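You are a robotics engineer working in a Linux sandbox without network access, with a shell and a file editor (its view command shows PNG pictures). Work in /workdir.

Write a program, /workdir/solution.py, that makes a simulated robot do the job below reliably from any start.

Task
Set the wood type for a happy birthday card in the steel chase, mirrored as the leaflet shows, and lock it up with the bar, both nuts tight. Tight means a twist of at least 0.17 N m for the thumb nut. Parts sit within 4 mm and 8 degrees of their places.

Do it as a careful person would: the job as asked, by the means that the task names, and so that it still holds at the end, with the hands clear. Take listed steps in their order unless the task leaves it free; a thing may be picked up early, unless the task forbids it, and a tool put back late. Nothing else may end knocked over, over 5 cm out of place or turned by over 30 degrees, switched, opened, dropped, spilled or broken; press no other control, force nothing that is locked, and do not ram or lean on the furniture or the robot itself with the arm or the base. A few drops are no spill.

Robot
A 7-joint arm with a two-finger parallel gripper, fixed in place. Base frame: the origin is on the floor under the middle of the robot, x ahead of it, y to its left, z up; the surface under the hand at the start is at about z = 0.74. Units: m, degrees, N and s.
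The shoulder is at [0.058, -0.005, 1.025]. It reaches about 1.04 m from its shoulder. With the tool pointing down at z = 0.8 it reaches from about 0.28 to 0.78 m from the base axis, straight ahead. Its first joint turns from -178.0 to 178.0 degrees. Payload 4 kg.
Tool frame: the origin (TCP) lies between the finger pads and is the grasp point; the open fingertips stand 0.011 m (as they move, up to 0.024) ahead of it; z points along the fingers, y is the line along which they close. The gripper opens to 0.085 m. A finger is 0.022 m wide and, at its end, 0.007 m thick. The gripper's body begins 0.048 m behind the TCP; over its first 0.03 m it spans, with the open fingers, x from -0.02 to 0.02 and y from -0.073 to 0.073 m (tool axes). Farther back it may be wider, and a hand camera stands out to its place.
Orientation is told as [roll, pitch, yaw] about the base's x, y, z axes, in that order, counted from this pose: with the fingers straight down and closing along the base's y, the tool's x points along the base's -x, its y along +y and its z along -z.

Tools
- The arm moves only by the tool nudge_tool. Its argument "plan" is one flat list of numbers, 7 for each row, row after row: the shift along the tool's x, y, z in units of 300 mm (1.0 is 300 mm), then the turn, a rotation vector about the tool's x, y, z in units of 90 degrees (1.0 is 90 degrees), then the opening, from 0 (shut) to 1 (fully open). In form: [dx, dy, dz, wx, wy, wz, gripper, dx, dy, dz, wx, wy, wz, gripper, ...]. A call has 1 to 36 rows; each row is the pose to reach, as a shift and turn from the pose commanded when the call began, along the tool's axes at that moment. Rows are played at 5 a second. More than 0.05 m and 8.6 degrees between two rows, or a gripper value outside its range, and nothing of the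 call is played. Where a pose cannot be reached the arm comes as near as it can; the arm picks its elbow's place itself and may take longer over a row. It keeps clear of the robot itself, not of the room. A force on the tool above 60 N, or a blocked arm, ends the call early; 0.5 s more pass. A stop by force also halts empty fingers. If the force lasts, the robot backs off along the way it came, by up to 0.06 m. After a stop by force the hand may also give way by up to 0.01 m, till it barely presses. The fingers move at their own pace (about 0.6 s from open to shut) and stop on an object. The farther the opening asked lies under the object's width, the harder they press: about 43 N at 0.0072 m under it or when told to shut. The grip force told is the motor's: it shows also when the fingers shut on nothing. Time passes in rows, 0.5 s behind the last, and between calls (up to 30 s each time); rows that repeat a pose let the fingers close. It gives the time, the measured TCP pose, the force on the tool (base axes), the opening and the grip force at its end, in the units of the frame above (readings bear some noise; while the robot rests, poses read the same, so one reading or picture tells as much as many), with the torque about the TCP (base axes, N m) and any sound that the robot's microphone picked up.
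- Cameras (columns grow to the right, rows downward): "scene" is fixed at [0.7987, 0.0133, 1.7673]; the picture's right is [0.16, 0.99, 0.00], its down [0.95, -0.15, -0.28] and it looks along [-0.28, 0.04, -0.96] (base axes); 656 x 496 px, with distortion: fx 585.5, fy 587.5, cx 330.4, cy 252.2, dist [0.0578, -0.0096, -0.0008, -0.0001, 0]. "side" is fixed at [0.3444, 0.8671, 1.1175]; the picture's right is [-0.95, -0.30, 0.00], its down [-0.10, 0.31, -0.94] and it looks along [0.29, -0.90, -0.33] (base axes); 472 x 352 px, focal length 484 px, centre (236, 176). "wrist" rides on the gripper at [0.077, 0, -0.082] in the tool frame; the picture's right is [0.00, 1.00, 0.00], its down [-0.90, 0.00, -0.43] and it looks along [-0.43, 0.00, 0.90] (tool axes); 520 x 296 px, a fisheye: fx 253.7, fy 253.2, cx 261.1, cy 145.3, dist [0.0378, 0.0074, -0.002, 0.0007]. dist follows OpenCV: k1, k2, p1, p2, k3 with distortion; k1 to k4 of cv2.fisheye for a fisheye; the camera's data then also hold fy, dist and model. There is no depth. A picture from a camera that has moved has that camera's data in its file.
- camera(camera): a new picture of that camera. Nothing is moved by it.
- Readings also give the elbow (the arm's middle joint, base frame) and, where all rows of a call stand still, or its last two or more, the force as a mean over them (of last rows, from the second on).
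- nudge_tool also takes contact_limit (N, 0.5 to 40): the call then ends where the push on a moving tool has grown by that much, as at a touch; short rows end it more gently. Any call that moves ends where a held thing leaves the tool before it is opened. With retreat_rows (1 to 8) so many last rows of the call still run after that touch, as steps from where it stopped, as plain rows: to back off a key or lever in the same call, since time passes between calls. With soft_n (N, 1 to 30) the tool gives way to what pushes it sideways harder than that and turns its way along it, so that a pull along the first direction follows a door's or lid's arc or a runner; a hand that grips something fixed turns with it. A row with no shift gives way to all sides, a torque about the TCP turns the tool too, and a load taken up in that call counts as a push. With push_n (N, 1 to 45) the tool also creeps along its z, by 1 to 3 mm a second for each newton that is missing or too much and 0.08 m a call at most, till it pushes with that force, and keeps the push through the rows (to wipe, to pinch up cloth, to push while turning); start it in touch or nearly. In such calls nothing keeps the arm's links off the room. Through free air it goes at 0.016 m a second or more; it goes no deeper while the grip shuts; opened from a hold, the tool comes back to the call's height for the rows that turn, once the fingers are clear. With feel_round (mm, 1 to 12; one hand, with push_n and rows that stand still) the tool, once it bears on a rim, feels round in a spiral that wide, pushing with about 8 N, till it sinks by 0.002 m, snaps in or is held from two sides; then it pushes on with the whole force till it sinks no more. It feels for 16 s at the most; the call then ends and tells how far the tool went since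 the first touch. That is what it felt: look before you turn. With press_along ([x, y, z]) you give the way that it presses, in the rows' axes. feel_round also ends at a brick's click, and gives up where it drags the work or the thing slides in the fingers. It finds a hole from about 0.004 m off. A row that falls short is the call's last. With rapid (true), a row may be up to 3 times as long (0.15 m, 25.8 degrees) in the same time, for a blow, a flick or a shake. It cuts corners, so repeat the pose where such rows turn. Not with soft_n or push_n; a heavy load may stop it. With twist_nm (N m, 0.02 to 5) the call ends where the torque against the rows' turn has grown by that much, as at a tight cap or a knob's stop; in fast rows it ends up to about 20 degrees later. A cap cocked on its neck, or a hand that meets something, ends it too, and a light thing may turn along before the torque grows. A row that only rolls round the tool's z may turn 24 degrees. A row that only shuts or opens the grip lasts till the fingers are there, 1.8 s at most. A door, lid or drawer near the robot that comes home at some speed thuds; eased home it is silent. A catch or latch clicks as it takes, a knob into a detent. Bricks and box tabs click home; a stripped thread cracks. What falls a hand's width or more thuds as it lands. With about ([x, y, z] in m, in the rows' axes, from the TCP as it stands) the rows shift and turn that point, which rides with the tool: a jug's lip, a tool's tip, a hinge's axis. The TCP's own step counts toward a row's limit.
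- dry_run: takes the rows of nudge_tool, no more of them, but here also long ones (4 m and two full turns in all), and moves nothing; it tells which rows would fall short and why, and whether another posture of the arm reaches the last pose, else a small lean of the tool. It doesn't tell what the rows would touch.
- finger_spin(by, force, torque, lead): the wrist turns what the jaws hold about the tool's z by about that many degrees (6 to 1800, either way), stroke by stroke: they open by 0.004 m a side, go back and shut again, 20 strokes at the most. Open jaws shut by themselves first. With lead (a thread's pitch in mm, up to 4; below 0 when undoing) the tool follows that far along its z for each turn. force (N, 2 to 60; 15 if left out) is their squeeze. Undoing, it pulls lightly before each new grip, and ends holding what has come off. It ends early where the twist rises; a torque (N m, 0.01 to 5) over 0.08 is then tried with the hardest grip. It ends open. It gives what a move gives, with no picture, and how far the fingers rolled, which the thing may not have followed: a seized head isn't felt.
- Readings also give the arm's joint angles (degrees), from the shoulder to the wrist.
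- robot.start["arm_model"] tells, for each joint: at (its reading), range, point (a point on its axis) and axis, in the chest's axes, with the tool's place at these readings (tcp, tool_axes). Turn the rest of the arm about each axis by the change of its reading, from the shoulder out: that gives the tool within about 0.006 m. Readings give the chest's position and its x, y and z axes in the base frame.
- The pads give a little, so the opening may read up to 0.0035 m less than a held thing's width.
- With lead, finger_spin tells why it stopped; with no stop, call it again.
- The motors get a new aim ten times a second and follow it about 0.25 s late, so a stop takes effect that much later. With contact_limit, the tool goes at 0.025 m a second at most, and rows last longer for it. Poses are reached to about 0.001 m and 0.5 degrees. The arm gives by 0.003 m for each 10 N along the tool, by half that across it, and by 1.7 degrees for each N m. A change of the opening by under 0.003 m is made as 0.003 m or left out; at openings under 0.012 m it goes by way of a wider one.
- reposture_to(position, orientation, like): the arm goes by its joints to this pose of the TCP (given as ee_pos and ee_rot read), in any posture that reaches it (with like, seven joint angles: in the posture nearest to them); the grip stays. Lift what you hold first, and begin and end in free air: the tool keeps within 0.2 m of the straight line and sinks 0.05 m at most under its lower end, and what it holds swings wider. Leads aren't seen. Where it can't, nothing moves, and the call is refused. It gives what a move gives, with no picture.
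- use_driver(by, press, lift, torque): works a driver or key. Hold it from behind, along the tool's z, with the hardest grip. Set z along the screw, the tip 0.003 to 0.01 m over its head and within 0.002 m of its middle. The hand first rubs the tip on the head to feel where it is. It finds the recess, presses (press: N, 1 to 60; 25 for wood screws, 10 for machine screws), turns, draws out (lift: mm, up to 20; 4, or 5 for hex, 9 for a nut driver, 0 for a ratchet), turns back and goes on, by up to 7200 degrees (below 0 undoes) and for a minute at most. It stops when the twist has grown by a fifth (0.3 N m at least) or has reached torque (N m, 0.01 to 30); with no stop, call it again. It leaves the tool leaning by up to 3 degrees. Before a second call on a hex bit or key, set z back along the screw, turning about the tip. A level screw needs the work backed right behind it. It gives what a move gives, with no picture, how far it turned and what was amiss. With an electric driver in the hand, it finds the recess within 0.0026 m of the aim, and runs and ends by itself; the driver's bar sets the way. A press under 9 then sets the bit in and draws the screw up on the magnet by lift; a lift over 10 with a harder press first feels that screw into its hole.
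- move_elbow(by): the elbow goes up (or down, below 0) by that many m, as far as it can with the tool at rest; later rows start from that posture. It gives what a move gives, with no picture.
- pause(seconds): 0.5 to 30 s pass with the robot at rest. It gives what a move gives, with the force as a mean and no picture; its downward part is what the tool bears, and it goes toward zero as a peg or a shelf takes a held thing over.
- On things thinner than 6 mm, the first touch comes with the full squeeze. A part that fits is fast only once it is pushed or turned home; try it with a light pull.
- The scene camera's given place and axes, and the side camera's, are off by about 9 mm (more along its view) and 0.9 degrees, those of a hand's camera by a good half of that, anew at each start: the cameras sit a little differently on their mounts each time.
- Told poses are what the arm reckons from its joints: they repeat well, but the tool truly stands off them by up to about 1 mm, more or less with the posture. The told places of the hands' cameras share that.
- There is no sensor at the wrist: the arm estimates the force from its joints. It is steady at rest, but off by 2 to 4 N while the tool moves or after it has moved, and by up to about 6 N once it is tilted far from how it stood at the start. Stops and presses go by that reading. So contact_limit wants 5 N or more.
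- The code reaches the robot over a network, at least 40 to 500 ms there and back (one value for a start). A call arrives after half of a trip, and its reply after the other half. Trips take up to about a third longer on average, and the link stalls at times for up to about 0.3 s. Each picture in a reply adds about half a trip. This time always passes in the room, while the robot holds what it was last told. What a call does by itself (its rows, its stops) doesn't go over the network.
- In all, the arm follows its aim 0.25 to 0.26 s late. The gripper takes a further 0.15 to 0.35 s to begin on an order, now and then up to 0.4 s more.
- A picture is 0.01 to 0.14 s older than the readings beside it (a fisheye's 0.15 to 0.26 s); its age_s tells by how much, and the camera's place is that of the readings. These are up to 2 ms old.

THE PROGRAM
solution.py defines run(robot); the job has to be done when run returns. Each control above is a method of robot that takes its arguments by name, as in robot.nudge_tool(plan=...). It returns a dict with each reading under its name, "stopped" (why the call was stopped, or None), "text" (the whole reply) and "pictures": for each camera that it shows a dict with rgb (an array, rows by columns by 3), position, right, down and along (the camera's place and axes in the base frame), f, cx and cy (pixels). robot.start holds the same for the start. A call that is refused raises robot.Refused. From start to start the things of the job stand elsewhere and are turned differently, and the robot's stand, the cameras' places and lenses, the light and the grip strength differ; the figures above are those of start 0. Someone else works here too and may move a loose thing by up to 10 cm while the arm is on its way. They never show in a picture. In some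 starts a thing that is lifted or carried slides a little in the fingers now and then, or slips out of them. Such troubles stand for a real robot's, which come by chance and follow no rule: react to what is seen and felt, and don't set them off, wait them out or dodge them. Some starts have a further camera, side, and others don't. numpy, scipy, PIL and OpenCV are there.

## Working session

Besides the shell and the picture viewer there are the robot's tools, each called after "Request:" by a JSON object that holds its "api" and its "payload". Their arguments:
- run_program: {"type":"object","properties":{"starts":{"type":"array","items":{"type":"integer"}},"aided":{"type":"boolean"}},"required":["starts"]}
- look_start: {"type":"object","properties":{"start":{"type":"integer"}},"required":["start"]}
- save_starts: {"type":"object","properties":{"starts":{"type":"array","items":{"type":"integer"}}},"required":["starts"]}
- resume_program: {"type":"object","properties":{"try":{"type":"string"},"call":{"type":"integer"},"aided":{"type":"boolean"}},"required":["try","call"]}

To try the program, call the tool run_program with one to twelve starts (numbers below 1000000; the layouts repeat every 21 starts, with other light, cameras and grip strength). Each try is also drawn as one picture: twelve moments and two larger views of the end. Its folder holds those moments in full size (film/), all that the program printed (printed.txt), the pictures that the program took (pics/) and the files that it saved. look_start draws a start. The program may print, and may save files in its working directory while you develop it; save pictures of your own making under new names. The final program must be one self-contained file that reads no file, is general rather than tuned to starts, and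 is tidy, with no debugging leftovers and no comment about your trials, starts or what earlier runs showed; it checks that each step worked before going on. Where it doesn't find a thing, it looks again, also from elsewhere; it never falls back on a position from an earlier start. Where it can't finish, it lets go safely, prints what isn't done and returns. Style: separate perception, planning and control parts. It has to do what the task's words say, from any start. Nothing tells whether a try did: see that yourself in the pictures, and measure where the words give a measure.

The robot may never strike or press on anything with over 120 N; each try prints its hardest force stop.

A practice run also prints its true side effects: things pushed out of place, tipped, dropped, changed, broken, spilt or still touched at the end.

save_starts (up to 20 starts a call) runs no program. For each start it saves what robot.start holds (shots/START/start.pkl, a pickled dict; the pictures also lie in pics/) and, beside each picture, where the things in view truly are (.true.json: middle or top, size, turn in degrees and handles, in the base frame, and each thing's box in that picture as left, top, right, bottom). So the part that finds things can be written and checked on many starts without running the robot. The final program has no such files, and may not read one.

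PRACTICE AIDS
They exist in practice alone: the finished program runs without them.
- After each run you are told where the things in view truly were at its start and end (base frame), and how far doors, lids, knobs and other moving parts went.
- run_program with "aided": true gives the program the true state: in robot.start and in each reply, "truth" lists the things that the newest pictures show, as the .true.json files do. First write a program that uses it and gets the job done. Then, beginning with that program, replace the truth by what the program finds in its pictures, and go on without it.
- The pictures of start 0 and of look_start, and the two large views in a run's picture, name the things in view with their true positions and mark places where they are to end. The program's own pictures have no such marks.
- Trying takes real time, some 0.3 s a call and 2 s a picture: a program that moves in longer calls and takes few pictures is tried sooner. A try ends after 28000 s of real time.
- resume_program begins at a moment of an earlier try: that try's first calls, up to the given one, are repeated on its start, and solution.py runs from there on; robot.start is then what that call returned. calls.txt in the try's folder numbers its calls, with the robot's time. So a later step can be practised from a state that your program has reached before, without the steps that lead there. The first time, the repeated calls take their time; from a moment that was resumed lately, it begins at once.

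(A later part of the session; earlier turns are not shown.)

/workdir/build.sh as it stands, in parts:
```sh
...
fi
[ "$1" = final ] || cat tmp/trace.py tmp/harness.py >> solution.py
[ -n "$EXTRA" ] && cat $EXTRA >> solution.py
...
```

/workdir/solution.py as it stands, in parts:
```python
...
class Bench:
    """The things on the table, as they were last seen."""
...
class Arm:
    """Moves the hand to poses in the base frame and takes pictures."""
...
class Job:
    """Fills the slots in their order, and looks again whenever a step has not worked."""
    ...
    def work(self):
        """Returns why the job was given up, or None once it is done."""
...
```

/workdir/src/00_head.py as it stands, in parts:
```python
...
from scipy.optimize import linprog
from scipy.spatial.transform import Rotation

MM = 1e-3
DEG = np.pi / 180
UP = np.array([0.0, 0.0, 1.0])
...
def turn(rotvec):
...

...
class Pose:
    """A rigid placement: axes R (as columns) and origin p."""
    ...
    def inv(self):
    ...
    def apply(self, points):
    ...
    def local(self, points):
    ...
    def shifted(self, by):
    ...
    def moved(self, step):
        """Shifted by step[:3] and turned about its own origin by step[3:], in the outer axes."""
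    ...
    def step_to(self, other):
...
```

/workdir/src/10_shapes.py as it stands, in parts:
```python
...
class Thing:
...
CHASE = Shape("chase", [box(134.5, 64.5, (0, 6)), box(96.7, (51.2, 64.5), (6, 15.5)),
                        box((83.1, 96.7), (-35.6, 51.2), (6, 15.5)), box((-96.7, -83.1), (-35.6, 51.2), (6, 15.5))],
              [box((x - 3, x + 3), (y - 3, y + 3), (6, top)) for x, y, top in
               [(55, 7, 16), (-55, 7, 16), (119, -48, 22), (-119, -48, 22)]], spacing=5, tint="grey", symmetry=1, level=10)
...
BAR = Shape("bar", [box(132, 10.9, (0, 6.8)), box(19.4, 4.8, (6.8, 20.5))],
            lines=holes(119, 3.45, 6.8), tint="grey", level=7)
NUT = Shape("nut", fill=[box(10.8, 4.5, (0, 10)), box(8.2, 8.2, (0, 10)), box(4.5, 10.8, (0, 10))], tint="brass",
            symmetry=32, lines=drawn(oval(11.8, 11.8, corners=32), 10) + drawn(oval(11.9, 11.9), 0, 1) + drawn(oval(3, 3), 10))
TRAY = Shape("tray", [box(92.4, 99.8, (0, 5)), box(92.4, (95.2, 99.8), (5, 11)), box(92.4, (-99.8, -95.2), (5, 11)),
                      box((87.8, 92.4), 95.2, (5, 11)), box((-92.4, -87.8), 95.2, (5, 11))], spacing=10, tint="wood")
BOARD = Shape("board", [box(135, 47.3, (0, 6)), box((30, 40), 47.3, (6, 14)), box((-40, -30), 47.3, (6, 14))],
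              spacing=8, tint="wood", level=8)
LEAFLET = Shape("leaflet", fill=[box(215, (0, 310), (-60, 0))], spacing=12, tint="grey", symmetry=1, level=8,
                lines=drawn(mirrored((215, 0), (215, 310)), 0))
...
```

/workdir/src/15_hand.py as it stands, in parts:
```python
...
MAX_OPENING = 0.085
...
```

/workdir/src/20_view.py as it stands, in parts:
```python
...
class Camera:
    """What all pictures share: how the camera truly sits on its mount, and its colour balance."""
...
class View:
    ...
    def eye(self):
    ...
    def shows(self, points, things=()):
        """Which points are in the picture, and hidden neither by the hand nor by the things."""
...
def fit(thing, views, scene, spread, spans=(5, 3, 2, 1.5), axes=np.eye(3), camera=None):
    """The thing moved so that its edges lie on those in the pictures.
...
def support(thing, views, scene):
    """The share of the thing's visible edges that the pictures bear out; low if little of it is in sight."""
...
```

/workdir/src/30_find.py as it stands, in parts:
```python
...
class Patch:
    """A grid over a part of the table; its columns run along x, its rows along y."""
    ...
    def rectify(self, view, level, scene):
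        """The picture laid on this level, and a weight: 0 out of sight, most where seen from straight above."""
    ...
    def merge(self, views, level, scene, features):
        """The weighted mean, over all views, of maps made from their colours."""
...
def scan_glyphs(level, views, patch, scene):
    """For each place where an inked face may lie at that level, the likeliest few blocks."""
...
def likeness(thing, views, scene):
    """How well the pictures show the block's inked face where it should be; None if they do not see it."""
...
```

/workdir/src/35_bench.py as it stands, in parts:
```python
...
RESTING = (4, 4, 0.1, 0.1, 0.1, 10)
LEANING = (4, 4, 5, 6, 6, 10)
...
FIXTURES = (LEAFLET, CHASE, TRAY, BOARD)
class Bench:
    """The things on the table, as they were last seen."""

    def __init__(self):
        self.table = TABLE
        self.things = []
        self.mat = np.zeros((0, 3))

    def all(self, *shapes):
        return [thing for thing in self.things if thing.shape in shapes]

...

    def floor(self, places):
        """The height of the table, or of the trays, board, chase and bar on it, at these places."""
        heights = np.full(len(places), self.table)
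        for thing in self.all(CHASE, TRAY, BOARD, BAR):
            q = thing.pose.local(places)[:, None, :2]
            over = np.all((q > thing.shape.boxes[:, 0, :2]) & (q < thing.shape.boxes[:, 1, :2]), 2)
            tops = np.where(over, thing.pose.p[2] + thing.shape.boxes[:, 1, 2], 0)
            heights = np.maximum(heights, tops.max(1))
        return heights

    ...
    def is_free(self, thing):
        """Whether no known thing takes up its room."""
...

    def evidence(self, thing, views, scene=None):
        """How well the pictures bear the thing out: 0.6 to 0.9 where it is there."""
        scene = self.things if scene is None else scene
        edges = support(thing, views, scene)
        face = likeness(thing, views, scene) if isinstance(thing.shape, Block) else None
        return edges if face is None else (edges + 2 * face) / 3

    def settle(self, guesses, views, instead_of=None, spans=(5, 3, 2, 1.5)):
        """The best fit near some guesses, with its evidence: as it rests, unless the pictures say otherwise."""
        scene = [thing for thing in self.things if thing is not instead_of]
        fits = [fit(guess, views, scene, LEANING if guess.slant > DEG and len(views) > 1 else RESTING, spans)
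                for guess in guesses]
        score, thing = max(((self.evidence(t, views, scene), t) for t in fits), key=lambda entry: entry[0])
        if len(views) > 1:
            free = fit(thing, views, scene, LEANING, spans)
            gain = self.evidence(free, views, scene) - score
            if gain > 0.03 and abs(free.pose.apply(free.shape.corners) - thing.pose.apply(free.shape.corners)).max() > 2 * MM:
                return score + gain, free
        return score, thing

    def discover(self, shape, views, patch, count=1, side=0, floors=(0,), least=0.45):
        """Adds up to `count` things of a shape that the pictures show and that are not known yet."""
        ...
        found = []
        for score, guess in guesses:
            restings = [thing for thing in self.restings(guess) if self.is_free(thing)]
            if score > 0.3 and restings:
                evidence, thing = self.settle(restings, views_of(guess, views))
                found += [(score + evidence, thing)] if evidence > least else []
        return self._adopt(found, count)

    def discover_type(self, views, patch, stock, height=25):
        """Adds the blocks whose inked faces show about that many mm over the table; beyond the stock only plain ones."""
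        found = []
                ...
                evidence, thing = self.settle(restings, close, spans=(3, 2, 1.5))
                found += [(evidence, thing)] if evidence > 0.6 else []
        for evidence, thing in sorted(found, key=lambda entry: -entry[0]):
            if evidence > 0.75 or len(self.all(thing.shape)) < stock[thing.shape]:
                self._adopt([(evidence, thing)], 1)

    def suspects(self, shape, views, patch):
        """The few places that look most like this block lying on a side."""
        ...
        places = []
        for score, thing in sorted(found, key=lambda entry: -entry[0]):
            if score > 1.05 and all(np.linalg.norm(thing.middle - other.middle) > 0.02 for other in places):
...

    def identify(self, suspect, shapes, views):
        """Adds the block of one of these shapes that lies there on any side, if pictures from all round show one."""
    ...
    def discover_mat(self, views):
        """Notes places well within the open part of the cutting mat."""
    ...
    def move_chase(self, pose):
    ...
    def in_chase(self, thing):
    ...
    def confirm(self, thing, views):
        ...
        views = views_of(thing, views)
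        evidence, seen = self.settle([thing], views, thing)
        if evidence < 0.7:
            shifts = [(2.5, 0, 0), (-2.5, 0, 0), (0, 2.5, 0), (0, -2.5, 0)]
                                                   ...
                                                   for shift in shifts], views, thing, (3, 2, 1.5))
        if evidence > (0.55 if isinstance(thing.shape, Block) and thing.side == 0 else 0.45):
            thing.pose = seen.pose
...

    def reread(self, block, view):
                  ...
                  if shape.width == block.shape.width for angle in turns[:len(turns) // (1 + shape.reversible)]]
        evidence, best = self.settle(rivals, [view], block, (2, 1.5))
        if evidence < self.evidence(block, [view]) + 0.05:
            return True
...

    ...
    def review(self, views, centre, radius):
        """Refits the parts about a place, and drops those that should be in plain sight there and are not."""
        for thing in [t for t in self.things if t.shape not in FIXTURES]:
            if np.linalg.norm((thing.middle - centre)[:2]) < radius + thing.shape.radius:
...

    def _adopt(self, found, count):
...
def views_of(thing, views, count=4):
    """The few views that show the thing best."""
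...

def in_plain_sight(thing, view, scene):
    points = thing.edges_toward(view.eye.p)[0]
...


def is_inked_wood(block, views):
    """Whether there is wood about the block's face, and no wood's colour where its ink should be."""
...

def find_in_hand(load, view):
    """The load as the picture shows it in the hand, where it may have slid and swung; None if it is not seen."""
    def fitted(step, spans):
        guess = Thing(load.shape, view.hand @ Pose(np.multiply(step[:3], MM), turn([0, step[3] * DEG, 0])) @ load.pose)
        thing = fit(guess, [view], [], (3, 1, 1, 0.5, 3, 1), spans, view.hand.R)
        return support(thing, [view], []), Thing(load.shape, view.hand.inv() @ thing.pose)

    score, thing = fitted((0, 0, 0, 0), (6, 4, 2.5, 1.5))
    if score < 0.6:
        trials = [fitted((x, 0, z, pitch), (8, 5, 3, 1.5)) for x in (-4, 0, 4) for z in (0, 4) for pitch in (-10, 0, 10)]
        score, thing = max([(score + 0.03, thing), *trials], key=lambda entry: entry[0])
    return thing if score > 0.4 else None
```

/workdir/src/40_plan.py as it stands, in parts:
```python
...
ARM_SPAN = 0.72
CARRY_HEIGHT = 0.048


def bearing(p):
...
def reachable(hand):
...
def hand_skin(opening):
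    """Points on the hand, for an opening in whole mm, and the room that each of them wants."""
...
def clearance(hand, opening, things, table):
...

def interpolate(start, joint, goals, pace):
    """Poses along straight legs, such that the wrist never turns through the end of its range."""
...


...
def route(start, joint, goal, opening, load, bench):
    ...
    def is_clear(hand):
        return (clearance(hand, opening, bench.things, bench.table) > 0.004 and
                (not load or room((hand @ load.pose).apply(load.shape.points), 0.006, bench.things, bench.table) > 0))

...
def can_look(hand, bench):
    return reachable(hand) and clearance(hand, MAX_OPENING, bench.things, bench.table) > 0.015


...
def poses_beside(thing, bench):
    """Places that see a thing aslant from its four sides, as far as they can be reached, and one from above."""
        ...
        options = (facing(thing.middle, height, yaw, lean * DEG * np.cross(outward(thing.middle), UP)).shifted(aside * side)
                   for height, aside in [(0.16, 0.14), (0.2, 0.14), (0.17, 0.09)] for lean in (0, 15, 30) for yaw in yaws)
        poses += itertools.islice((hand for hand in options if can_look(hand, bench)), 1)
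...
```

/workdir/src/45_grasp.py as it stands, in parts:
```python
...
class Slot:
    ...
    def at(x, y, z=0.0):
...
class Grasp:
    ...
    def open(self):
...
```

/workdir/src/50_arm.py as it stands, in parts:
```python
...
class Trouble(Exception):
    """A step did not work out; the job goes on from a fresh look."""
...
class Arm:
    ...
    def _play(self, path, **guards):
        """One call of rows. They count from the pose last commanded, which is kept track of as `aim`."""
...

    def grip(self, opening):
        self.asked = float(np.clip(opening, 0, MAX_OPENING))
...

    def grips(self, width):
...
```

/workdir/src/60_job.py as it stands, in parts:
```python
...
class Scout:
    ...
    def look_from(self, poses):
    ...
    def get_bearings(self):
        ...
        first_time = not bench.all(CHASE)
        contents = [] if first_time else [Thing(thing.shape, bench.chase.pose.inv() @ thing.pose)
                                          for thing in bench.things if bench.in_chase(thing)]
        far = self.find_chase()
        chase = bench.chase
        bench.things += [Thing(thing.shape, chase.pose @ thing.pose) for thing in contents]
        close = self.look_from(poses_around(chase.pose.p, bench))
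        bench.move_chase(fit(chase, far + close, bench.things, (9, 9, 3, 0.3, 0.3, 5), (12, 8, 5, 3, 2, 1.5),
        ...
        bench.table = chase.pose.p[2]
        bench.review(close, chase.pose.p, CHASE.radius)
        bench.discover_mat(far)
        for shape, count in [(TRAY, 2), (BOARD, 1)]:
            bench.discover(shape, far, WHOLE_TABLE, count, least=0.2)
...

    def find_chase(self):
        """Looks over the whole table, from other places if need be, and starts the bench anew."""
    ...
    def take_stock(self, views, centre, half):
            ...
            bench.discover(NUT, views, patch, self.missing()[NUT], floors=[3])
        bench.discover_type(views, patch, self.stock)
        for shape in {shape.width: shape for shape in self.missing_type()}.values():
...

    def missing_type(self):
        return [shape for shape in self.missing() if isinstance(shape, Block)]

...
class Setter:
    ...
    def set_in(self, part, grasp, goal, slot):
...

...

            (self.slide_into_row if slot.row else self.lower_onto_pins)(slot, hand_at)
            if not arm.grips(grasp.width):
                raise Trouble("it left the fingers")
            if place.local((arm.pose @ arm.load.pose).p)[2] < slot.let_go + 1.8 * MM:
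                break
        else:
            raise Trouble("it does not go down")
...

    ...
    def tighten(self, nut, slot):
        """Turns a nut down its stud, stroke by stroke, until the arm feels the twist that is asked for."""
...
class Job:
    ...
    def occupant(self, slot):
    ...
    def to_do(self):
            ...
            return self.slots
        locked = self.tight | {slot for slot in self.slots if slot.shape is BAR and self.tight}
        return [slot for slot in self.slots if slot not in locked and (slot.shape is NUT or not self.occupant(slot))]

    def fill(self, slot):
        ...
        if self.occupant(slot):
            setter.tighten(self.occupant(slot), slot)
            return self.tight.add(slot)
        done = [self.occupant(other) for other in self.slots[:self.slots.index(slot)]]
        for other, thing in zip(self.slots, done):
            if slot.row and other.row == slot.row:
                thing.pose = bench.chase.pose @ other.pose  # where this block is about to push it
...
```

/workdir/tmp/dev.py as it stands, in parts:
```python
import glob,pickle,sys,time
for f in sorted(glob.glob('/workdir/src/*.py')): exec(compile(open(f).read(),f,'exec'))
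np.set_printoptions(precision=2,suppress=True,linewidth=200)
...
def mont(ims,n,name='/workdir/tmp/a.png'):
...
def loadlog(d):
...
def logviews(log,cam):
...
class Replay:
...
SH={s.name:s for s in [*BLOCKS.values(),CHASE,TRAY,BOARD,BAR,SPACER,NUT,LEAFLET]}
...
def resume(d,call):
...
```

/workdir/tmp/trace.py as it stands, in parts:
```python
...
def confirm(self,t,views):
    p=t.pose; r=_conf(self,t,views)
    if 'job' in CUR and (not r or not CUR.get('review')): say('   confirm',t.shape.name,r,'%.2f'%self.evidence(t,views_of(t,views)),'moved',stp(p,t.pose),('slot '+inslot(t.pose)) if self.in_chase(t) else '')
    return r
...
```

```bash
cd /workdir && python - <<'E'
p='src/35_bench.py'; s=open(p).read()
a=s.index('def find_in_hand')
s=s[:a]+'''def find_in_hand(load, view):
    """The load as the picture shows it in the hand, where it may have slid; None if it is not seen."""
    fits = []
    for slid, swung, spans in [(0, 0, (3, 2, 1.5)), (0, 0, (7, 4, 2.5, 1.5)), (3, 0, (4, 2.5, 1.5)), (6, 0, (4, 2.5, 1.5)),
                               (0, 10, (7, 4, 2.5, 1.5)), (0, -10, (7, 4, 2.5, 1.5))]:
        guess = Thing(load.shape, view.hand @ load.pose.moved(np.array([0, 0, slid * MM, 0, swung * DEG, 0])))
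        seen = fit(guess, [view], [], (0.7, 0.7, 0.7, 0.5, 1, 1), spans, view.hand.R)
        thing = Thing(load.shape, view.hand.inv() @ seen.pose)
        aside, swing = abs(thing.middle - load.middle)[0] / MM, abs(load.pose.step_to(thing.pose)[4]) / DEG
        fits.append((evidence(seen, [view], []) - 0.02 * aside - 0.008 * swing, thing))
    score, thing = max(fits, key=lambda entry: entry[0])
    return thing if score > 0.3 else None
'''
a=s.index('    def evidence(self'); b=s.index('    def discover(self')
s=s[:a]+'''    def settle(self, guesses, views, instead_of=None, spans=(5, 3, 2, 1.5)):
        """The best fit near some guesses, with its evidence: as it rests, unless the pictures plainly say otherwise."""
        scene = [thing for thing in self.things if thing is not instead_of]
        fits = [fit(guess, views, scene, LEANING if guess.slant > DEG and len(views) > 1 else RESTING, spans)
                for guess in guesses]
        score, thing = max(((evidence(t, views, scene) - 0.2 * t.slant, t) for t in fits), key=lambda entry: entry[0])
        if len(views) > 1 and score < 0.62:
            free = fit(thing, views, scene, LEANING, spans)
            if evidence(free, views, scene) > score + 0.12:
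                return evidence(free, views, scene), free
        return score, thing

'''+s[b:]
s=s.replace('''def in_plain_sight(''','''def evidence(thing, views, scene):
    """How well the pictures bear the thing out: 0.6 to 0.9 where it is there. A face that looks sideways is dim."""
    edges = support(thing, views, scene)
    face = likeness(thing, views, scene) if isinstance(thing.shape, Block) else None
    if face is None:
        return edges
    return (edges + 2 * face) / 3 if thing.side == 0 else edges + 0.15 * (face - 0.3)


def in_plain_sight(''')
s=s.replace('self.evidence(block, [view])','evidence(block, [view], self.things)')
import re
s=s.replace('evidence, thing = ','score, thing = ').replace('evidence, seen = ','score, seen = ').replace('evidence, best = ','score, best = ')
s=s.replace('''        for score, guess in guesses:
            restings = [thing for thing in self.restings(guess) if self.is_free(thing)]
            if score > 0.3 and restings:''','''        for outline, guess in guesses:
            restings = [thing for thing in self.restings(guess) if self.is_free(thing)]
            if outline > 0.3 and restings:''').replace('[(score + evidence, thing)] if evidence > least','[(outline + score, thing)] if score > least')
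s=s.replace('[(evidence, thing)] if evidence >','[(score, thing)] if score >').replace('for evidence, thing in sorted','for score, thing in sorted').replace('if evidence > 0.75 or','if score > 0.75 or').replace('self._adopt([(evidence, thing)], 1)','self._adopt([(score, thing)], 1)')
s=s.replace('if evidence < 0.7:','if score < 0.7:').replace('if evidence > (0.55','if score > (0.55').replace('if evidence < evidence(','if score < evidence(')
open(p,'w').write(s)
p='tmp/trace.py'; s=open(p).read()
s=s.replace("self.evidence(t,views_of(t,views))","evidence(t,views_of(t,views),self.things)")
open(p,'w').write(s)
E
grep -n 'evidence' src/35_bench.py | cut -c1-140; python tmp/t_inhand.py
```

```text
71:        """The best fit near some guesses, with its evidence: as it rests, unless the pictures plainly say otherwise."""
75:        score, thing = max(((evidence(t, views, scene) - 0.2 * t.slant, t) for t in fits), key=lambda entry: entry[0])
78:            if evidence(free, views, scene) > score + 0.12:
79:                return evidence(free, views, scene), free
174:        if score < evidence(block, [view], self.things) + 0.05:
211:def evidence(thing, views, scene):
243:        fits.append((evidence(seen, [view], []) - 0.02 * aside - 0.008 * swing, thing))
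021_start1 61 spacer fit [-0.3 -0.2  2.2] 1 0.84 true None None
021_start11 98 Y fit [-0.4 -0.   0.1] 1 0.84 true [-0.2  1.9  0.1] (1, 0)
021_start11 112 P fit [-0.3 -0.1  0.2] 1 0.61 true [-0.3  2.2  1. ] (1, 0)
021_start11 154 H fit [ 0.  -0.3  0.1] -0 0.77 true [0.3 1.8 0.6] (0, 0)
021_start2 147 H fit [-1.5 -0.2  1.9] 1 0.69 true [0.1 0.4 0.1] (0, 0)
021_start9 290 I fit [-0.8 -0.1  0.2] 0 0.73 true [ 0.4 -2.1 -0.3] (1, 0)
024_start21 131 A fit [-0.5 -0.3  2.1] 1 0.69 true [0.6 0.6 1.2] (0, 0)
024_start21 146 H fit [-0.7 -0.1  2.8] 1 0.52 true [-0.8 -0.5  2.4] (1, 0)
024_start21 203 A fit [-1.6 -0.3  2.4] 1 0.63 true [-0.5  0.7  0.3] (0, 0)
024_start21 254 H fit [-1.2 -0.2  2.1] 1 0.57 true [-0.5 -0.   0.8] (0, 0)
024_start21 297 I fit [-1.5 -0.1  2.2] 1 0.69 true [-0.8  1.6  0.9] (1, 0)
024_start21 461 nut fit [-0.3 -0.1 -0.2] 9 0.76 true None None
024_start23 220 H fit [-1.   0.2  2.6] 2 0.57 true [ 0.4  0.2 -0.3] (0, 0)
024_start23 460 nut fit [-0.4  0.3  0.2] 10 0.75 true None None
024_start26 61 spacer fit [ 0.5 -0.   2.4] 1 0.81 true None None
024_start26 265 I fit [-0.7 -0.1  2.7] 1 0.80 true [ 0.4 -0.6  0.9] (0, 0)
024_start54 89 Y fit [-0.2  0.2  0.3] 1 0.70 true [ 0.5 -2.1 -0.3] (1, 0)
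024_start71 89 Y fit [ 0.2 -0.1  1.6] -0 0.63 true [ 0.1 -1.   2.9] (0, 0)
024_start71 174 Y fit [-0.3 -0.1  3.1] -0 0.61 true [-0.1 -1.8  3.2] (0, 0)
024_start71 231 T fit [-0.4  0.1  0.4] 1 0.68 true [ 1.6 -0.2  0.6] (0, 0)
024_start71 263 H fit [ 0.7 -0.2  1.5] 10 0.68 true [-0.6  0.3 -0.1] (10, 0)
024_start71 277 * fit [-0.6 -0.   0.5] 0 0.56 true [ 0.2 -1.8 -0.2] (1, 0)
024_start72 127 P fit [-0.4  0.2  3.6] -1 0.63 true [-0.2  0.6  3.2] (1, 0)
024_start72 175 A fit [-0.5  0.   3.5] -1 0.65 true [-0.2  0.1  2.3] (0, 0)
024_start72 190 H fit [-1.4  0.2  1.8] 1 0.56 true [-0.4 -0.4 -0.5] (0, 0)
024_start81 115 P fit [-0.2  0.   3.3] -0 0.80 true [0.7 0.9 3.5] (0, 0)
[0.55 0.71 0.57] [0.43 0.53 0.65 0.72]
```

```bash
cd /workdir && python - <<'E'
p='src/35_bench.py'; s=open(p).read()
s=s.replace('''        aside, swing = abs(thing.middle - load.middle)[0] / MM, abs(load.pose.step_to(thing.pose)[4]) / DEG
        fits.append((evidence(seen, [view], []) - 0.02 * aside - 0.008 * swing, thing))''','''        moved, swing = np.linalg.norm(thing.middle - load.middle) / MM, abs(load.pose.step_to(thing.pose)[4]) / DEG
        fits.append((evidence(seen, [view], []) - 0.025 * moved - 0.008 * swing, thing))''')
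open(p,'w').write(s)
E
python tmp/t_inhand.py | grep -v 'true \[.*[12]\.[0-9] *[ -]0\.[0-9]\]'
cat > tmp/g6.py <<'E'
exec(open('/workdir/tmp/dev.py').read())
ims=[]
for d in ['024_start21','024_start23','024_start26','024_start72','024_start74','024_start81']:
    S=pickle.load(open(f'runs/{d}/states.pkl','rb')); cam,b,V=resume(d,min(S)); V=V[:7]
    patch=Patch((0.6,0),(0.45,0.9),0.005)
    im=patch.merge(V,b.table,[],lambda c:c)
    ims.append(np.clip(im[::-1,::-1,::-1].transpose(1,0,2),0,255).astype(np.uint8))
mont([cv2.resize(i,None,fx=1.6,fy=1.6) for i in ims],3)
E
python tmp/g6.py
```

```text
021_start11 112 P fit [-0.3 -0.1  0.2] 1 0.61 true [-0.3  2.2  1. ] (1, 0)
024_start21 146 H fit [0.6 0.7 0.9] 1 0.51 true [-0.8 -0.5  2.4] (1, 0)
024_start21 461 nut fit [-0.3 -0.1 -0.2] 9 0.76 true None None
024_start23 460 nut fit [-0.4  0.3  0.2] 10 0.75 true None None
024_start26 61 spacer fit [ 0.5 -0.   2.4] 1 0.81 true None None
024_start71 89 Y fit [ 0.4 -0.2  1.3] -0 0.63 true [ 0.1 -1.   2.9] (0, 0)
024_start71 174 Y fit [ 0.6 -0.1  1.3] -1 0.57 true [-0.1 -1.8  3.2] (0, 0)
024_start71 231 T fit [-0.4  0.1  0.4] 1 0.68 true [ 1.6 -0.2  0.6] (0, 0)
024_start71 263 H fit [ 0.7 -0.2  1.5] 10 0.68 true [-0.6  0.3 -0.1] (10, 0)
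024_start72 127 P fit [-0.4  0.2  3.6] -1 0.63 true [-0.2  0.6  3.2] (1, 0)
024_start72 175 A fit [0.7 0.3 1.2] -1 0.61 true [-0.2  0.1  2.3] (0, 0)
024_start81 115 P fit [-0.2  0.   3.3] -0 0.80 true [0.7 0.9 3.5] (0, 0)
[0.56 0.7  0.44] [0.43 0.53 0.65 0.72]
```

View /workdir/tmp/a.png

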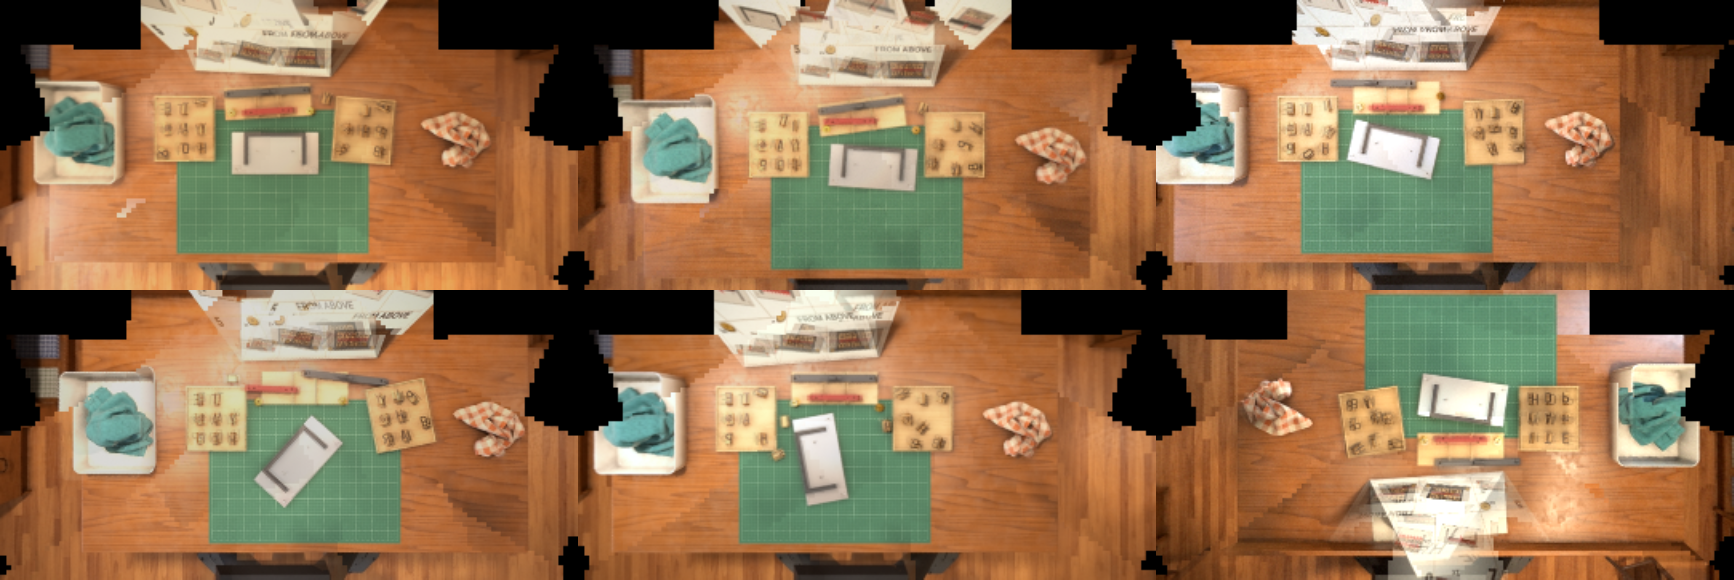

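```bash
cd /workdir && cat > tmp/g7.py <<'E'
exec(open('/workdir/tmp/dev.py').read())
d='024_start72'; S=pickle.load(open(f'runs/{d}/states.pkl','rb')); cam,b,V=resume(d,min(S)); V=V[5:7]
patch=Patch((0.6,0.45),(0.2,0.15),0.002); ims=[]
for h in (0.06,0.08,0.10,0.12,0.14):
    a=[patch.rectify(v,b.table+h,[])[0].mean(2) for v in V]
    ims.append(np.clip(np.dstack([a[0],a[1],a[1]]),0,255).astype(np.uint8).transpose(1,0,2))
mont([cv2.resize(i,None,fx=1.6,fy=1.6) for i in ims],5)
E
python tmp/g7.py
```

```text
(no output)
```

View /workdir/tmp/a.png

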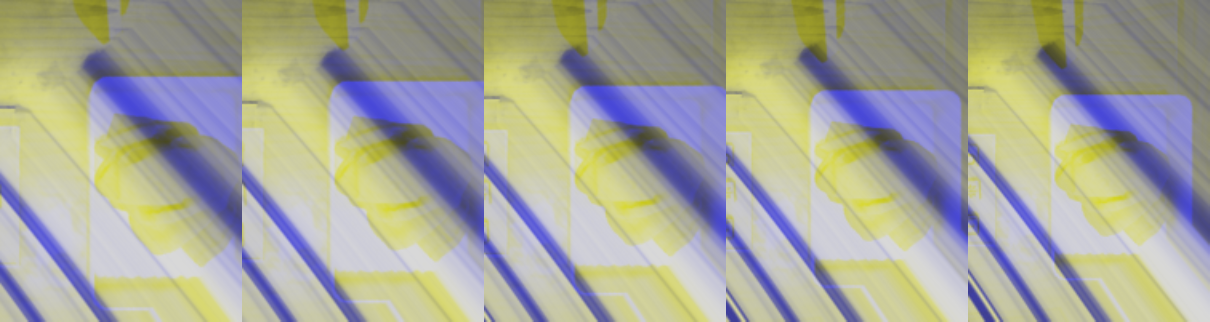

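```bash
cd /workdir && cat > tmp/g7.py <<'E'
exec(open('/workdir/tmp/dev.py').read())
d='024_start72'; S=pickle.load(open(f'runs/{d}/states.pkl','rb')); cam,b,V=resume(d,min(S)); V=V[:7]
patch=Patch((0.6,0.42),(0.2,0.12),0.002); ims=[]
V=sorted(V,key=lambda v:-patch.rectify(v,0.84,[])[1].sum())[:2]; print([v.eye.p for v in V])
for h in (0.06,0.08,0.10,0.12,0.14):
    a=[patch.rectify(v,b.table+h,[])[0].mean(2) for v in V]
    ims.append(np.clip(np.dstack([a[0],a[1],a[1]]),0,255).astype(np.uint8).transpose(1,0,2))
mont([cv2.resize(i,None,fx=2,fy=2) for i in ims],5)
E
python tmp/g7.py
```

```text
[array([0.6 , 0.37, 1.19]), array([0.42, 0.32, 1.19])]
```

View /workdir/tmp/a.png

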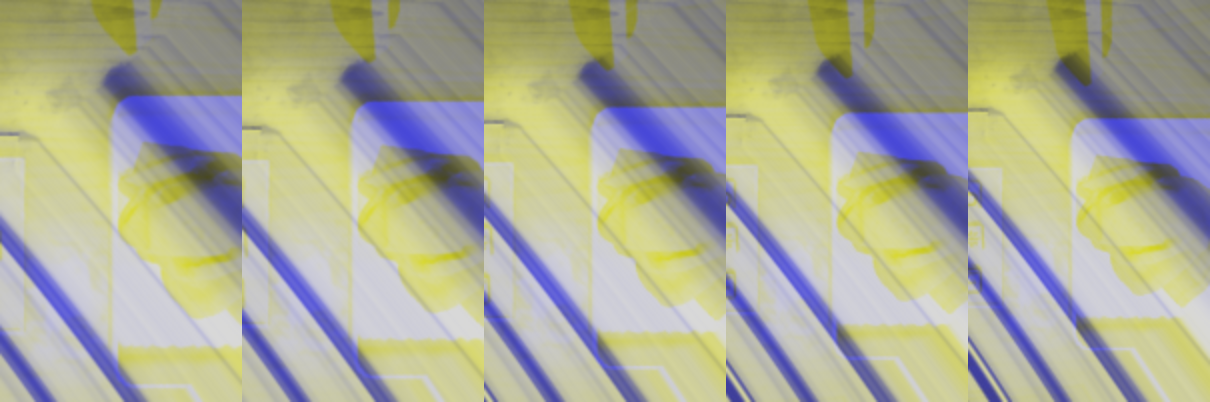

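```bash
cd /workdir && cat > tmp/g7.py <<'E'
exec(open('/workdir/tmp/dev.py').read())
d='024_start72'; S=pickle.load(open(f'runs/{d}/states.pkl','rb')); cam,b,V=resume(d,min(S)); V=[v for v in V if v.call<400]
patch=Patch((0.6,0.42),(0.2,0.12),0.002); ims=[]
P=Patch((0.6,0.42),(0.14,0.06),0.02).at(0.84).reshape(-1,3)
V=sorted(V,key=lambda v:-v.shows(P).mean())[:4]; print([(v.call,v.eye.p,v.shows(P).mean()) for v in V])
V=[V[0],max(V,key=lambda v:np.linalg.norm(v.eye.p-V[0].eye.p))]
for h in (0.06,0.08,0.10,0.12,0.14):
    a=[patch.rectify(v,b.table+h,[])[0].mean(2) for v in V]
    ims.append(np.clip(np.dstack([a[0],a[1],a[1]]),0,255).astype(np.uint8).transpose(1,0,2))
mont([cv2.resize(i,None,fx=2,fy=2) for i in ims],5)
E
python tmp/g7.py
```

```text
[(14, array([0.6 , 0.37, 1.19]), np.float64(0.9495798319327731)), (12, array([0.71, 0.13, 1.19]), np.float64(0.8823529411764706)), (341, array([0.5 , 0.26, 0.97]), np.float64(0.8151260504201681)), (4, array([0.54, 0.  , 1.19]), np.float64(0.773109243697479))]
```

View /workdir/tmp/a.png

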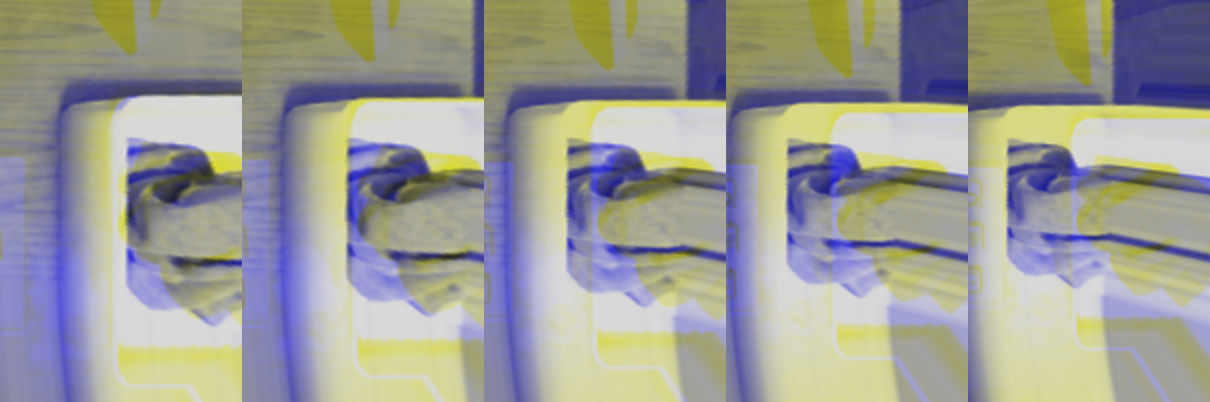

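```bash
cd /workdir && nproc && cp solution.py tmp/sol024.py && cat > tmp/rep_id.py <<'E'
import os,sys,pickle,cv2
d=sys.argv[1]; os.makedirs(f'/tmp/r_{d}',exist_ok=True); os.chdir(f'/tmp/r_{d}')
src=open('/workdir/tmp/dev.py').read().replace("for f in sorted(glob.glob('/workdir/src/*.py')): exec(compile(open(f).read(),f,'exec'))","exec(open('/workdir/tmp/sol024.py').read())")
exec(src)
log=loadlog(d); R=Replay(log,int(sys.argv[2])); OUT=[]
_look=Arm.look
def look(self):
    v=_look(self); v.call=R.i; return v
Arm.look=look
_id=Bench.identify
def ident(b,sus,shapes,views):
    OUT.append(dict(d=d,sus=(sus.shape.name,sus.pose.p,sus.pose.R),shapes=[s.name for s in shapes],calls=[v.call for v in views],things=[(t.shape.name,t.pose.p,t.pose.R) for t in b.things],table=b.table,mount=(views[0].camera.mount.p,views[0].camera.mount.R),gain=views[0].camera.gain))
    pickle.dump(OUT,open(f'/workdir/tmp/id_{d}.pkl','wb'))
    return _id(b,sus,shapes,views)
Bench.identify=ident
job=Job(R); R.log=log
try: job.work()
except EndOfLog: pass
print(d,R.i,len(OUT))
E
export OMP_NUM_THREADS=1; (python tmp/rep_id.py 024_start74 640 2>&1 | tail -2 &  python tmp/rep_id.py 024_start72 700 2>&1 | tail -2 & wait)
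```

```text
2
#495 A in the bottom row trouble: it is not to be found
024_start72 700 31
#639 staged I
024_start74 640 17
```

```bash
cd /workdir && cat > tmp/t_id.py <<'E'
exec(open('/workdir/tmp/dev.py').read())
for d in sys.argv[1:]:
    D=pickle.load(open(f'tmp/id_{d}.pkl','rb')); cam=Camera(); cam.mount=Pose(*D[0]['mount']); cam.gain=D[0]['gain']; V={v.call:v for v in logviews(loadlog(d)[:800],cam)}
    for x in D:
        b=Bench(); b.table=x['table']; b.things=[Thing(SH[n],Pose(p,R)) for n,p,R in x['things']]; sus=Thing(SH[x['sus'][0]],Pose(*x['sus'][1:])); vs=[V[c] for c in x['calls']]
        got=[]; b._adopt=lambda f,n: got.extend(f)
        _s=b.settle; sc=[]
        def st(*a,**k):
            r=_s(*a,**k); sc.append(r); return r
        b.settle=st
        t0=time.time(); b.identify(sus,[SH[n] for n in x['shapes']],vs); s,t=sc[-1]
        T=[u for v in vs for u in v.truth if 'block' in u['name'] and np.linalg.norm(np.array(u['centre'])-sus.middle)<0.012]
        print(x['calls'][0],len(vs),x['shapes'],'%.2f'%s,t.side,(t.middle*1e3).round(0),'%.0f'%(t.slant/DEG),'TRUE %s %s'%(T[0]['name'],T[0]['tilt']) if T else '', '%.0fs'%(time.time()-t0))
E
export OMP_NUM_THREADS=1; (python tmp/t_id.py 024_start74 > tmp/o1.txt 2>&1 & python tmp/t_id.py 024_start72 > tmp/o2.txt 2>&1 & wait); cat tmp/o1.txt; awk '$4>0.45 || /TRUE/' tmp/o2.txt
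```

```text
56 5 ['I'] 0.73 2 [642. 254. 747.] 0 TRUE letter i block 90 1s
280 5 ['I'] 0.75 2 [642. 253. 747.] 0 TRUE letter i block 90 1s
290 5 ['I'] 0.14 5 [729. 288. 763.] 0  2s
306 5 ['I'] 0.17 5 [555. 302. 763.] 0  2s
322 5 ['I'] 0.20 2 [ 734. -100.  751.] 11  1s
353 5 ['I'] 0.20 5 [572. -89. 760.] 7  2s
363 5 ['I'] 0.21 5 [ 555. -204.  763.] 0  2s
388 5 ['I'] 0.21 5 [ 567. -256.  759.] 5  2s
404 5 ['I'] 0.29 1 [ 733. -251.  752.] 8  1s
414 5 ['I'] 0.27 1 [ 568. -256.  751.] 10  2s
436 5 ['I'] 0.18 1 [704.  59. 761.] 0  3s
452 5 ['I'] 0.19 2 [745.  49. 756.] 6  1s
480 5 ['I'] 0.14 1 [707. 196. 749.] 24  2s
490 5 ['I'] 0.48 2 [604. 194. 756.] 14  1s
500 5 ['I'] 0.19 5 [753. 216. 758.] 0  2s
528 5 ['I'] 0.74 2 [642. 253. 747.] 0 TRUE letter i block 90 1s
619 5 ['I'] 0.77 2 [642. 253. 747.] 0 TRUE letter i block 90 1s
56 5 ['I'] 0.80 1 [774. 176. 747.] 0 TRUE letter i block 90 1s
150 5 ['A'] 0.70 1 [ 618. -334.  756.] 0 TRUE letter a block 90 1s
349 5 ['A'] 0.71 1 [ 618. -334.  756.] 0 TRUE letter a block 90 1s
365 5 ['A', 'T'] 0.79 0 [710. 225. 757.] 0 TRUE letter t block 0 2s
475 5 ['A'] 0.70 1 [ 618. -334.  756.] 0 TRUE letter a block 90 1s
552 5 ['A', 'I'] 0.70 1 [ 618. -334.  756.] 0 TRUE letter a block 90 2s
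562 5 ['A', 'I'] 0.75 1 [774. 176. 746.] 0 TRUE letter i block 90 1s
600 5 ['A', 'T'] 0.79 0 [708. 216. 757.] 0 TRUE letter t block 0 2s
```

```bash
cd /workdir && python - <<'E'
def sub(p,a,b):
    s=open(p).read(); assert a in s,(p,a); open(p,'w').write(s.replace(a,b,1))
G='src/45_grasp.py'; J='src/60_job.py'; B='src/35_bench.py'; P='src/40_plan.py'; A='src/50_arm.py'
sub('src/00_head.py','from scipy.spatial.transform','from scipy.spatial import ConvexHull\nfrom scipy.spatial.transform')
sub(B,'''    """The things on the table, as they were last seen."""
''','''    """The things on the table, as they were last seen. Those in `fast` are held in the chase and move only with it."""
''')
sub(B,'''        self.things = []
        self.mat''','''        self.things, self.fast = [], []
        self.mat''')
sub(B,'''    def floor(self, places):''','''    def beyond_work(self, points):
        """How far points lie outside the area that the chase, the trays, the board and the mat span."""
        corners = np.vstack([self.mat, *(t.pose.apply(t.shape.corners) for t in self.all(CHASE, TRAY, BOARD))])
        sides = ConvexHull(corners[:, :2]).equations
        return (points[:, :2] @ sides[:, :2].T + sides[:, 2]).max(1)

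    def floor(self, places):''')
s=open(B).read()
a=s.index('    def discover_type('); b=s.index('    def suspects(')
s=s[:a]+'''    def discover_type(self, views, patch, height=25):
        """Adds the blocks whose inked faces show plainly, about that many mm over the table; returns doubtful ones."""
        found = []
        for guesses in scan_glyphs(self.table + height * MM, views, patch, self.all(LEAFLET)):
            close = views_of(guesses[0], views)
            if self.is_free(guesses[0]) and is_inked_wood(guesses[0], close):
                restings = [thing for guess in guesses for thing in self.restings(guess)]
                found.append(self.settle(restings, close, spans=(3, 2, 1.5)))
        self._adopt([entry for entry in found if entry[0] > 0.7], len(found))
        return [thing for score, thing in sorted(found, key=lambda entry: -entry[0]) if score > 0.55]

'''+s[b:]
a=s.index('        score, seen = self.settle([thing], views, thing)'); b=s.index('        if score > (0.55')
s=s[:a]+'''        fits = [self.settle([thing], views, thing, spans) for spans in ((2, 1.5), (5, 3, 2, 1.5))]
        if max(score for score, _ in fits) < 0.7:
            shifts = np.array([(3, 0, 0), (-3, 0, 0), (0, 3, 0), (0, -3, 0), (6, 0, 0), (-6, 0, 0)]) * MM
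            guesses = [Thing(thing.shape, thing.pose.shifted(turn(thing.heading * UP) @ shift)) for shift in shifts]
            fits.append(self.settle(guesses, views, thing, (4, 2.5, 1.5)))
        score, seen = max(fits, key=lambda entry: entry[0])
'''+s[b:]
s=s.replace('if t.shape not in FIXTURES]:','if t.shape not in FIXTURES and t not in self.fast]:')
open(B,'w').write(s)

sub(P,'''CARRY_HEIGHT = 0.048
''','''CARRY_HEIGHT = 0.048
CLUTTER_HEIGHT = 0.105
''')
sub(P,'''def interpolate(''','''def is_over_work(hand, bench):
    """Whether the hand keeps to the work, or else high enough for whatever stands about it."""
    points = hand.apply(hand_skin(round(MAX_OPENING / MM))[0])
    low = points[points[:, 2] < bench.table + CLUTTER_HEIGHT]
    return not len(low) or not bench.all(CHASE) or bench.beyond_work(low).max() < 0.06


def interpolate(''')
sub(P,'''        return (clearance(hand, opening, bench.things, bench.table) > 0.004 and
''','''        return (clearance(hand, opening, bench.things, bench.table) > 0.004 and is_over_work(hand, bench) and
''')
sub(P,'''    return reachable(hand) and clearance(hand, MAX_OPENING, bench.things, bench.table) > 0.015''','''    return (reachable(hand) and is_over_work(hand, bench)
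            and clearance(hand, MAX_OPENING, bench.things, bench.table) > 0.015)''')
sub(P,'[(0.16, 0.14), (0.2, 0.14), (0.17, 0.09)]','[(0.16, 0.14), (0.2, 0.14), (0.17, 0.09), (0.24, 0.14)]')

sub(A,'''    def grip(self, opening):''','''    def feel_way_down(self):
        """Slides the load round on what it bears on, with a light push, until it sinks in."""
        self._play([self.aim] * 3, push_n=6, feel_round=3)

    def grip(self, opening):''')
sub(J,'''        contents = [] if first_time else [Thing(thing.shape, bench.chase.pose.inv() @ thing.pose)
                                          for thing in bench.things if bench.in_chase(thing)]
        far = self.find_chase()
        chase = bench.chase
        bench.things += [Thing(thing.shape, chase.pose @ thing.pose) for thing in contents]
''','''        before = [] if first_time else [bench.chase, *filter(bench.in_chase, bench.things)]
        far = self.find_chase()
        if before:
            seen, bench.things = bench.chase.pose, before + bench.all(LEAFLET)
            bench.move_chase(seen)
        chase = bench.chase
        bench.discover_mat(far)
''')
sub(J,'''        bench.review(close, chase.pose.p, CHASE.radius)
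        bench.discover_mat(far)
''','''        bench.review(close, chase.pose.p, CHASE.radius)
''')
s=open(J).read()
a=s.index('        bench.discover_type(views'); b=s.index('    def missing_type')
s=s[:a]+'''        for doubtful in bench.discover_type(views, patch):
            if doubtful.shape in self.missing_type():
                self.examine(doubtful, views)
        for shape in {shape.width: shape for shape in self.missing_type()}.values():
            for suspect in bench.suspects(shape, views, patch):
                self.examine(suspect, views)

    def examine(self, suspect, views):
        """Looks from all round at what may be a missing block."""
        if self.missing_type() and self.bench.is_free(suspect):
            around = self.look_from(poses_beside(suspect, self.bench))
            self.bench.identify(suspect, self.missing_type(), around or views_of(suspect, views))

'''+s[b:]
s=s.replace('''            (self.slide_into_row if slot.row else self.lower_onto_pins)(slot, hand_at)
            if not arm.grips(grasp.width):
                raise Trouble("it left the fingers")
            if place.local((arm.pose @ arm.load.pose).p)[2] < slot.let_go + 1.8 * MM:
                break
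''','''            def is_down():
                if not arm.grips(grasp.width):
                    raise Trouble("it left the fingers")
                return place.local((arm.pose @ arm.load.pose).p)[2] < slot.let_go + 1.8 * MM

            (self.slide_into_row if slot.row else self.lower_onto_pins)(slot, hand_at)
            if slot.shape is NUT and not is_down():
                arm.feel_way_down()
            if is_down():
                break
''')
s=s.replace('''        locked = self.tight | {slot for slot in self.slots if slot.shape is BAR and self.tight}
        return [slot for slot in self.slots if slot not in locked and (slot.shape is NUT or not self.occupant(slot))]
''','''        return [slot for slot in self.slots if not self.occupant(slot) or slot.shape is NUT and slot not in self.tight]
''')
s=s.replace('''            setter.tighten(self.occupant(slot), slot)
            return self.tight.add(slot)
        done = [self.occupant(other) for other in self.slots[:self.slots.index(slot)]]
''','''            setter.tighten(self.occupant(slot), slot)
            return self.tight.add(slot)
        done = [self.occupant(other) for other in self.slots[:self.slots.index(slot)]]
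        bench.fast = done[:] if slot.shape is NUT else done[:1]
''')
open(J,'w').write(s)
E
sed -n '/^    def inspect/,$p' src/60_job.py | head -40
```

```text
    def inspect(self):
        """Looks at the whole forme, so that what is out of place counts as not done."""
        centre = self.bench.chase.pose.p
        views = self.scout.look_at(centre, LINE)
        if not self.bench.follow_chase(views):
            raise Lost("the chase has moved")
        self.bench.review(views, centre, CHASE.radius)

    def work(self):
        """Returns why the job was given up, or None once it is done."""
        setbacks, inspected, due = Counter(), set(), self.scout.get_bearings
        for _ in range(MOST_STEPS):
            slot = next(iter(self.to_do()), None)
            try:
                if due:
                    due()
                    due = None
                elif (slot is None or slot.shape is BAR) and slot not in inspected:
                    self.inspect()
                    inspected.add(slot)
                elif slot:
                    inspected.discard(None)
                    self.fill(slot)
                else:
                    return None
            except Trouble as trouble:
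                setbacks[slot] += 1
                if setbacks[slot] > MOST_SETBACKS:
                    return str(trouble)
                afresh = isinstance(trouble, Lost) or due == self.scout.get_bearings or setbacks[slot] % 3 == 0
                due = functools.partial(self.recover, afresh)
        return "it takes too many moves"

    def stand_back(self):
        """Leaves the hand empty, open and well above the work."""
        try:
            self.empty_hand()
        except Trouble:
            self.arm.move(self.arm.aim.shifted(-0.3 * UP), pace=0.004, contact_limit=6)
            self.arm.grip(self.arm.opening + 0.01)
```

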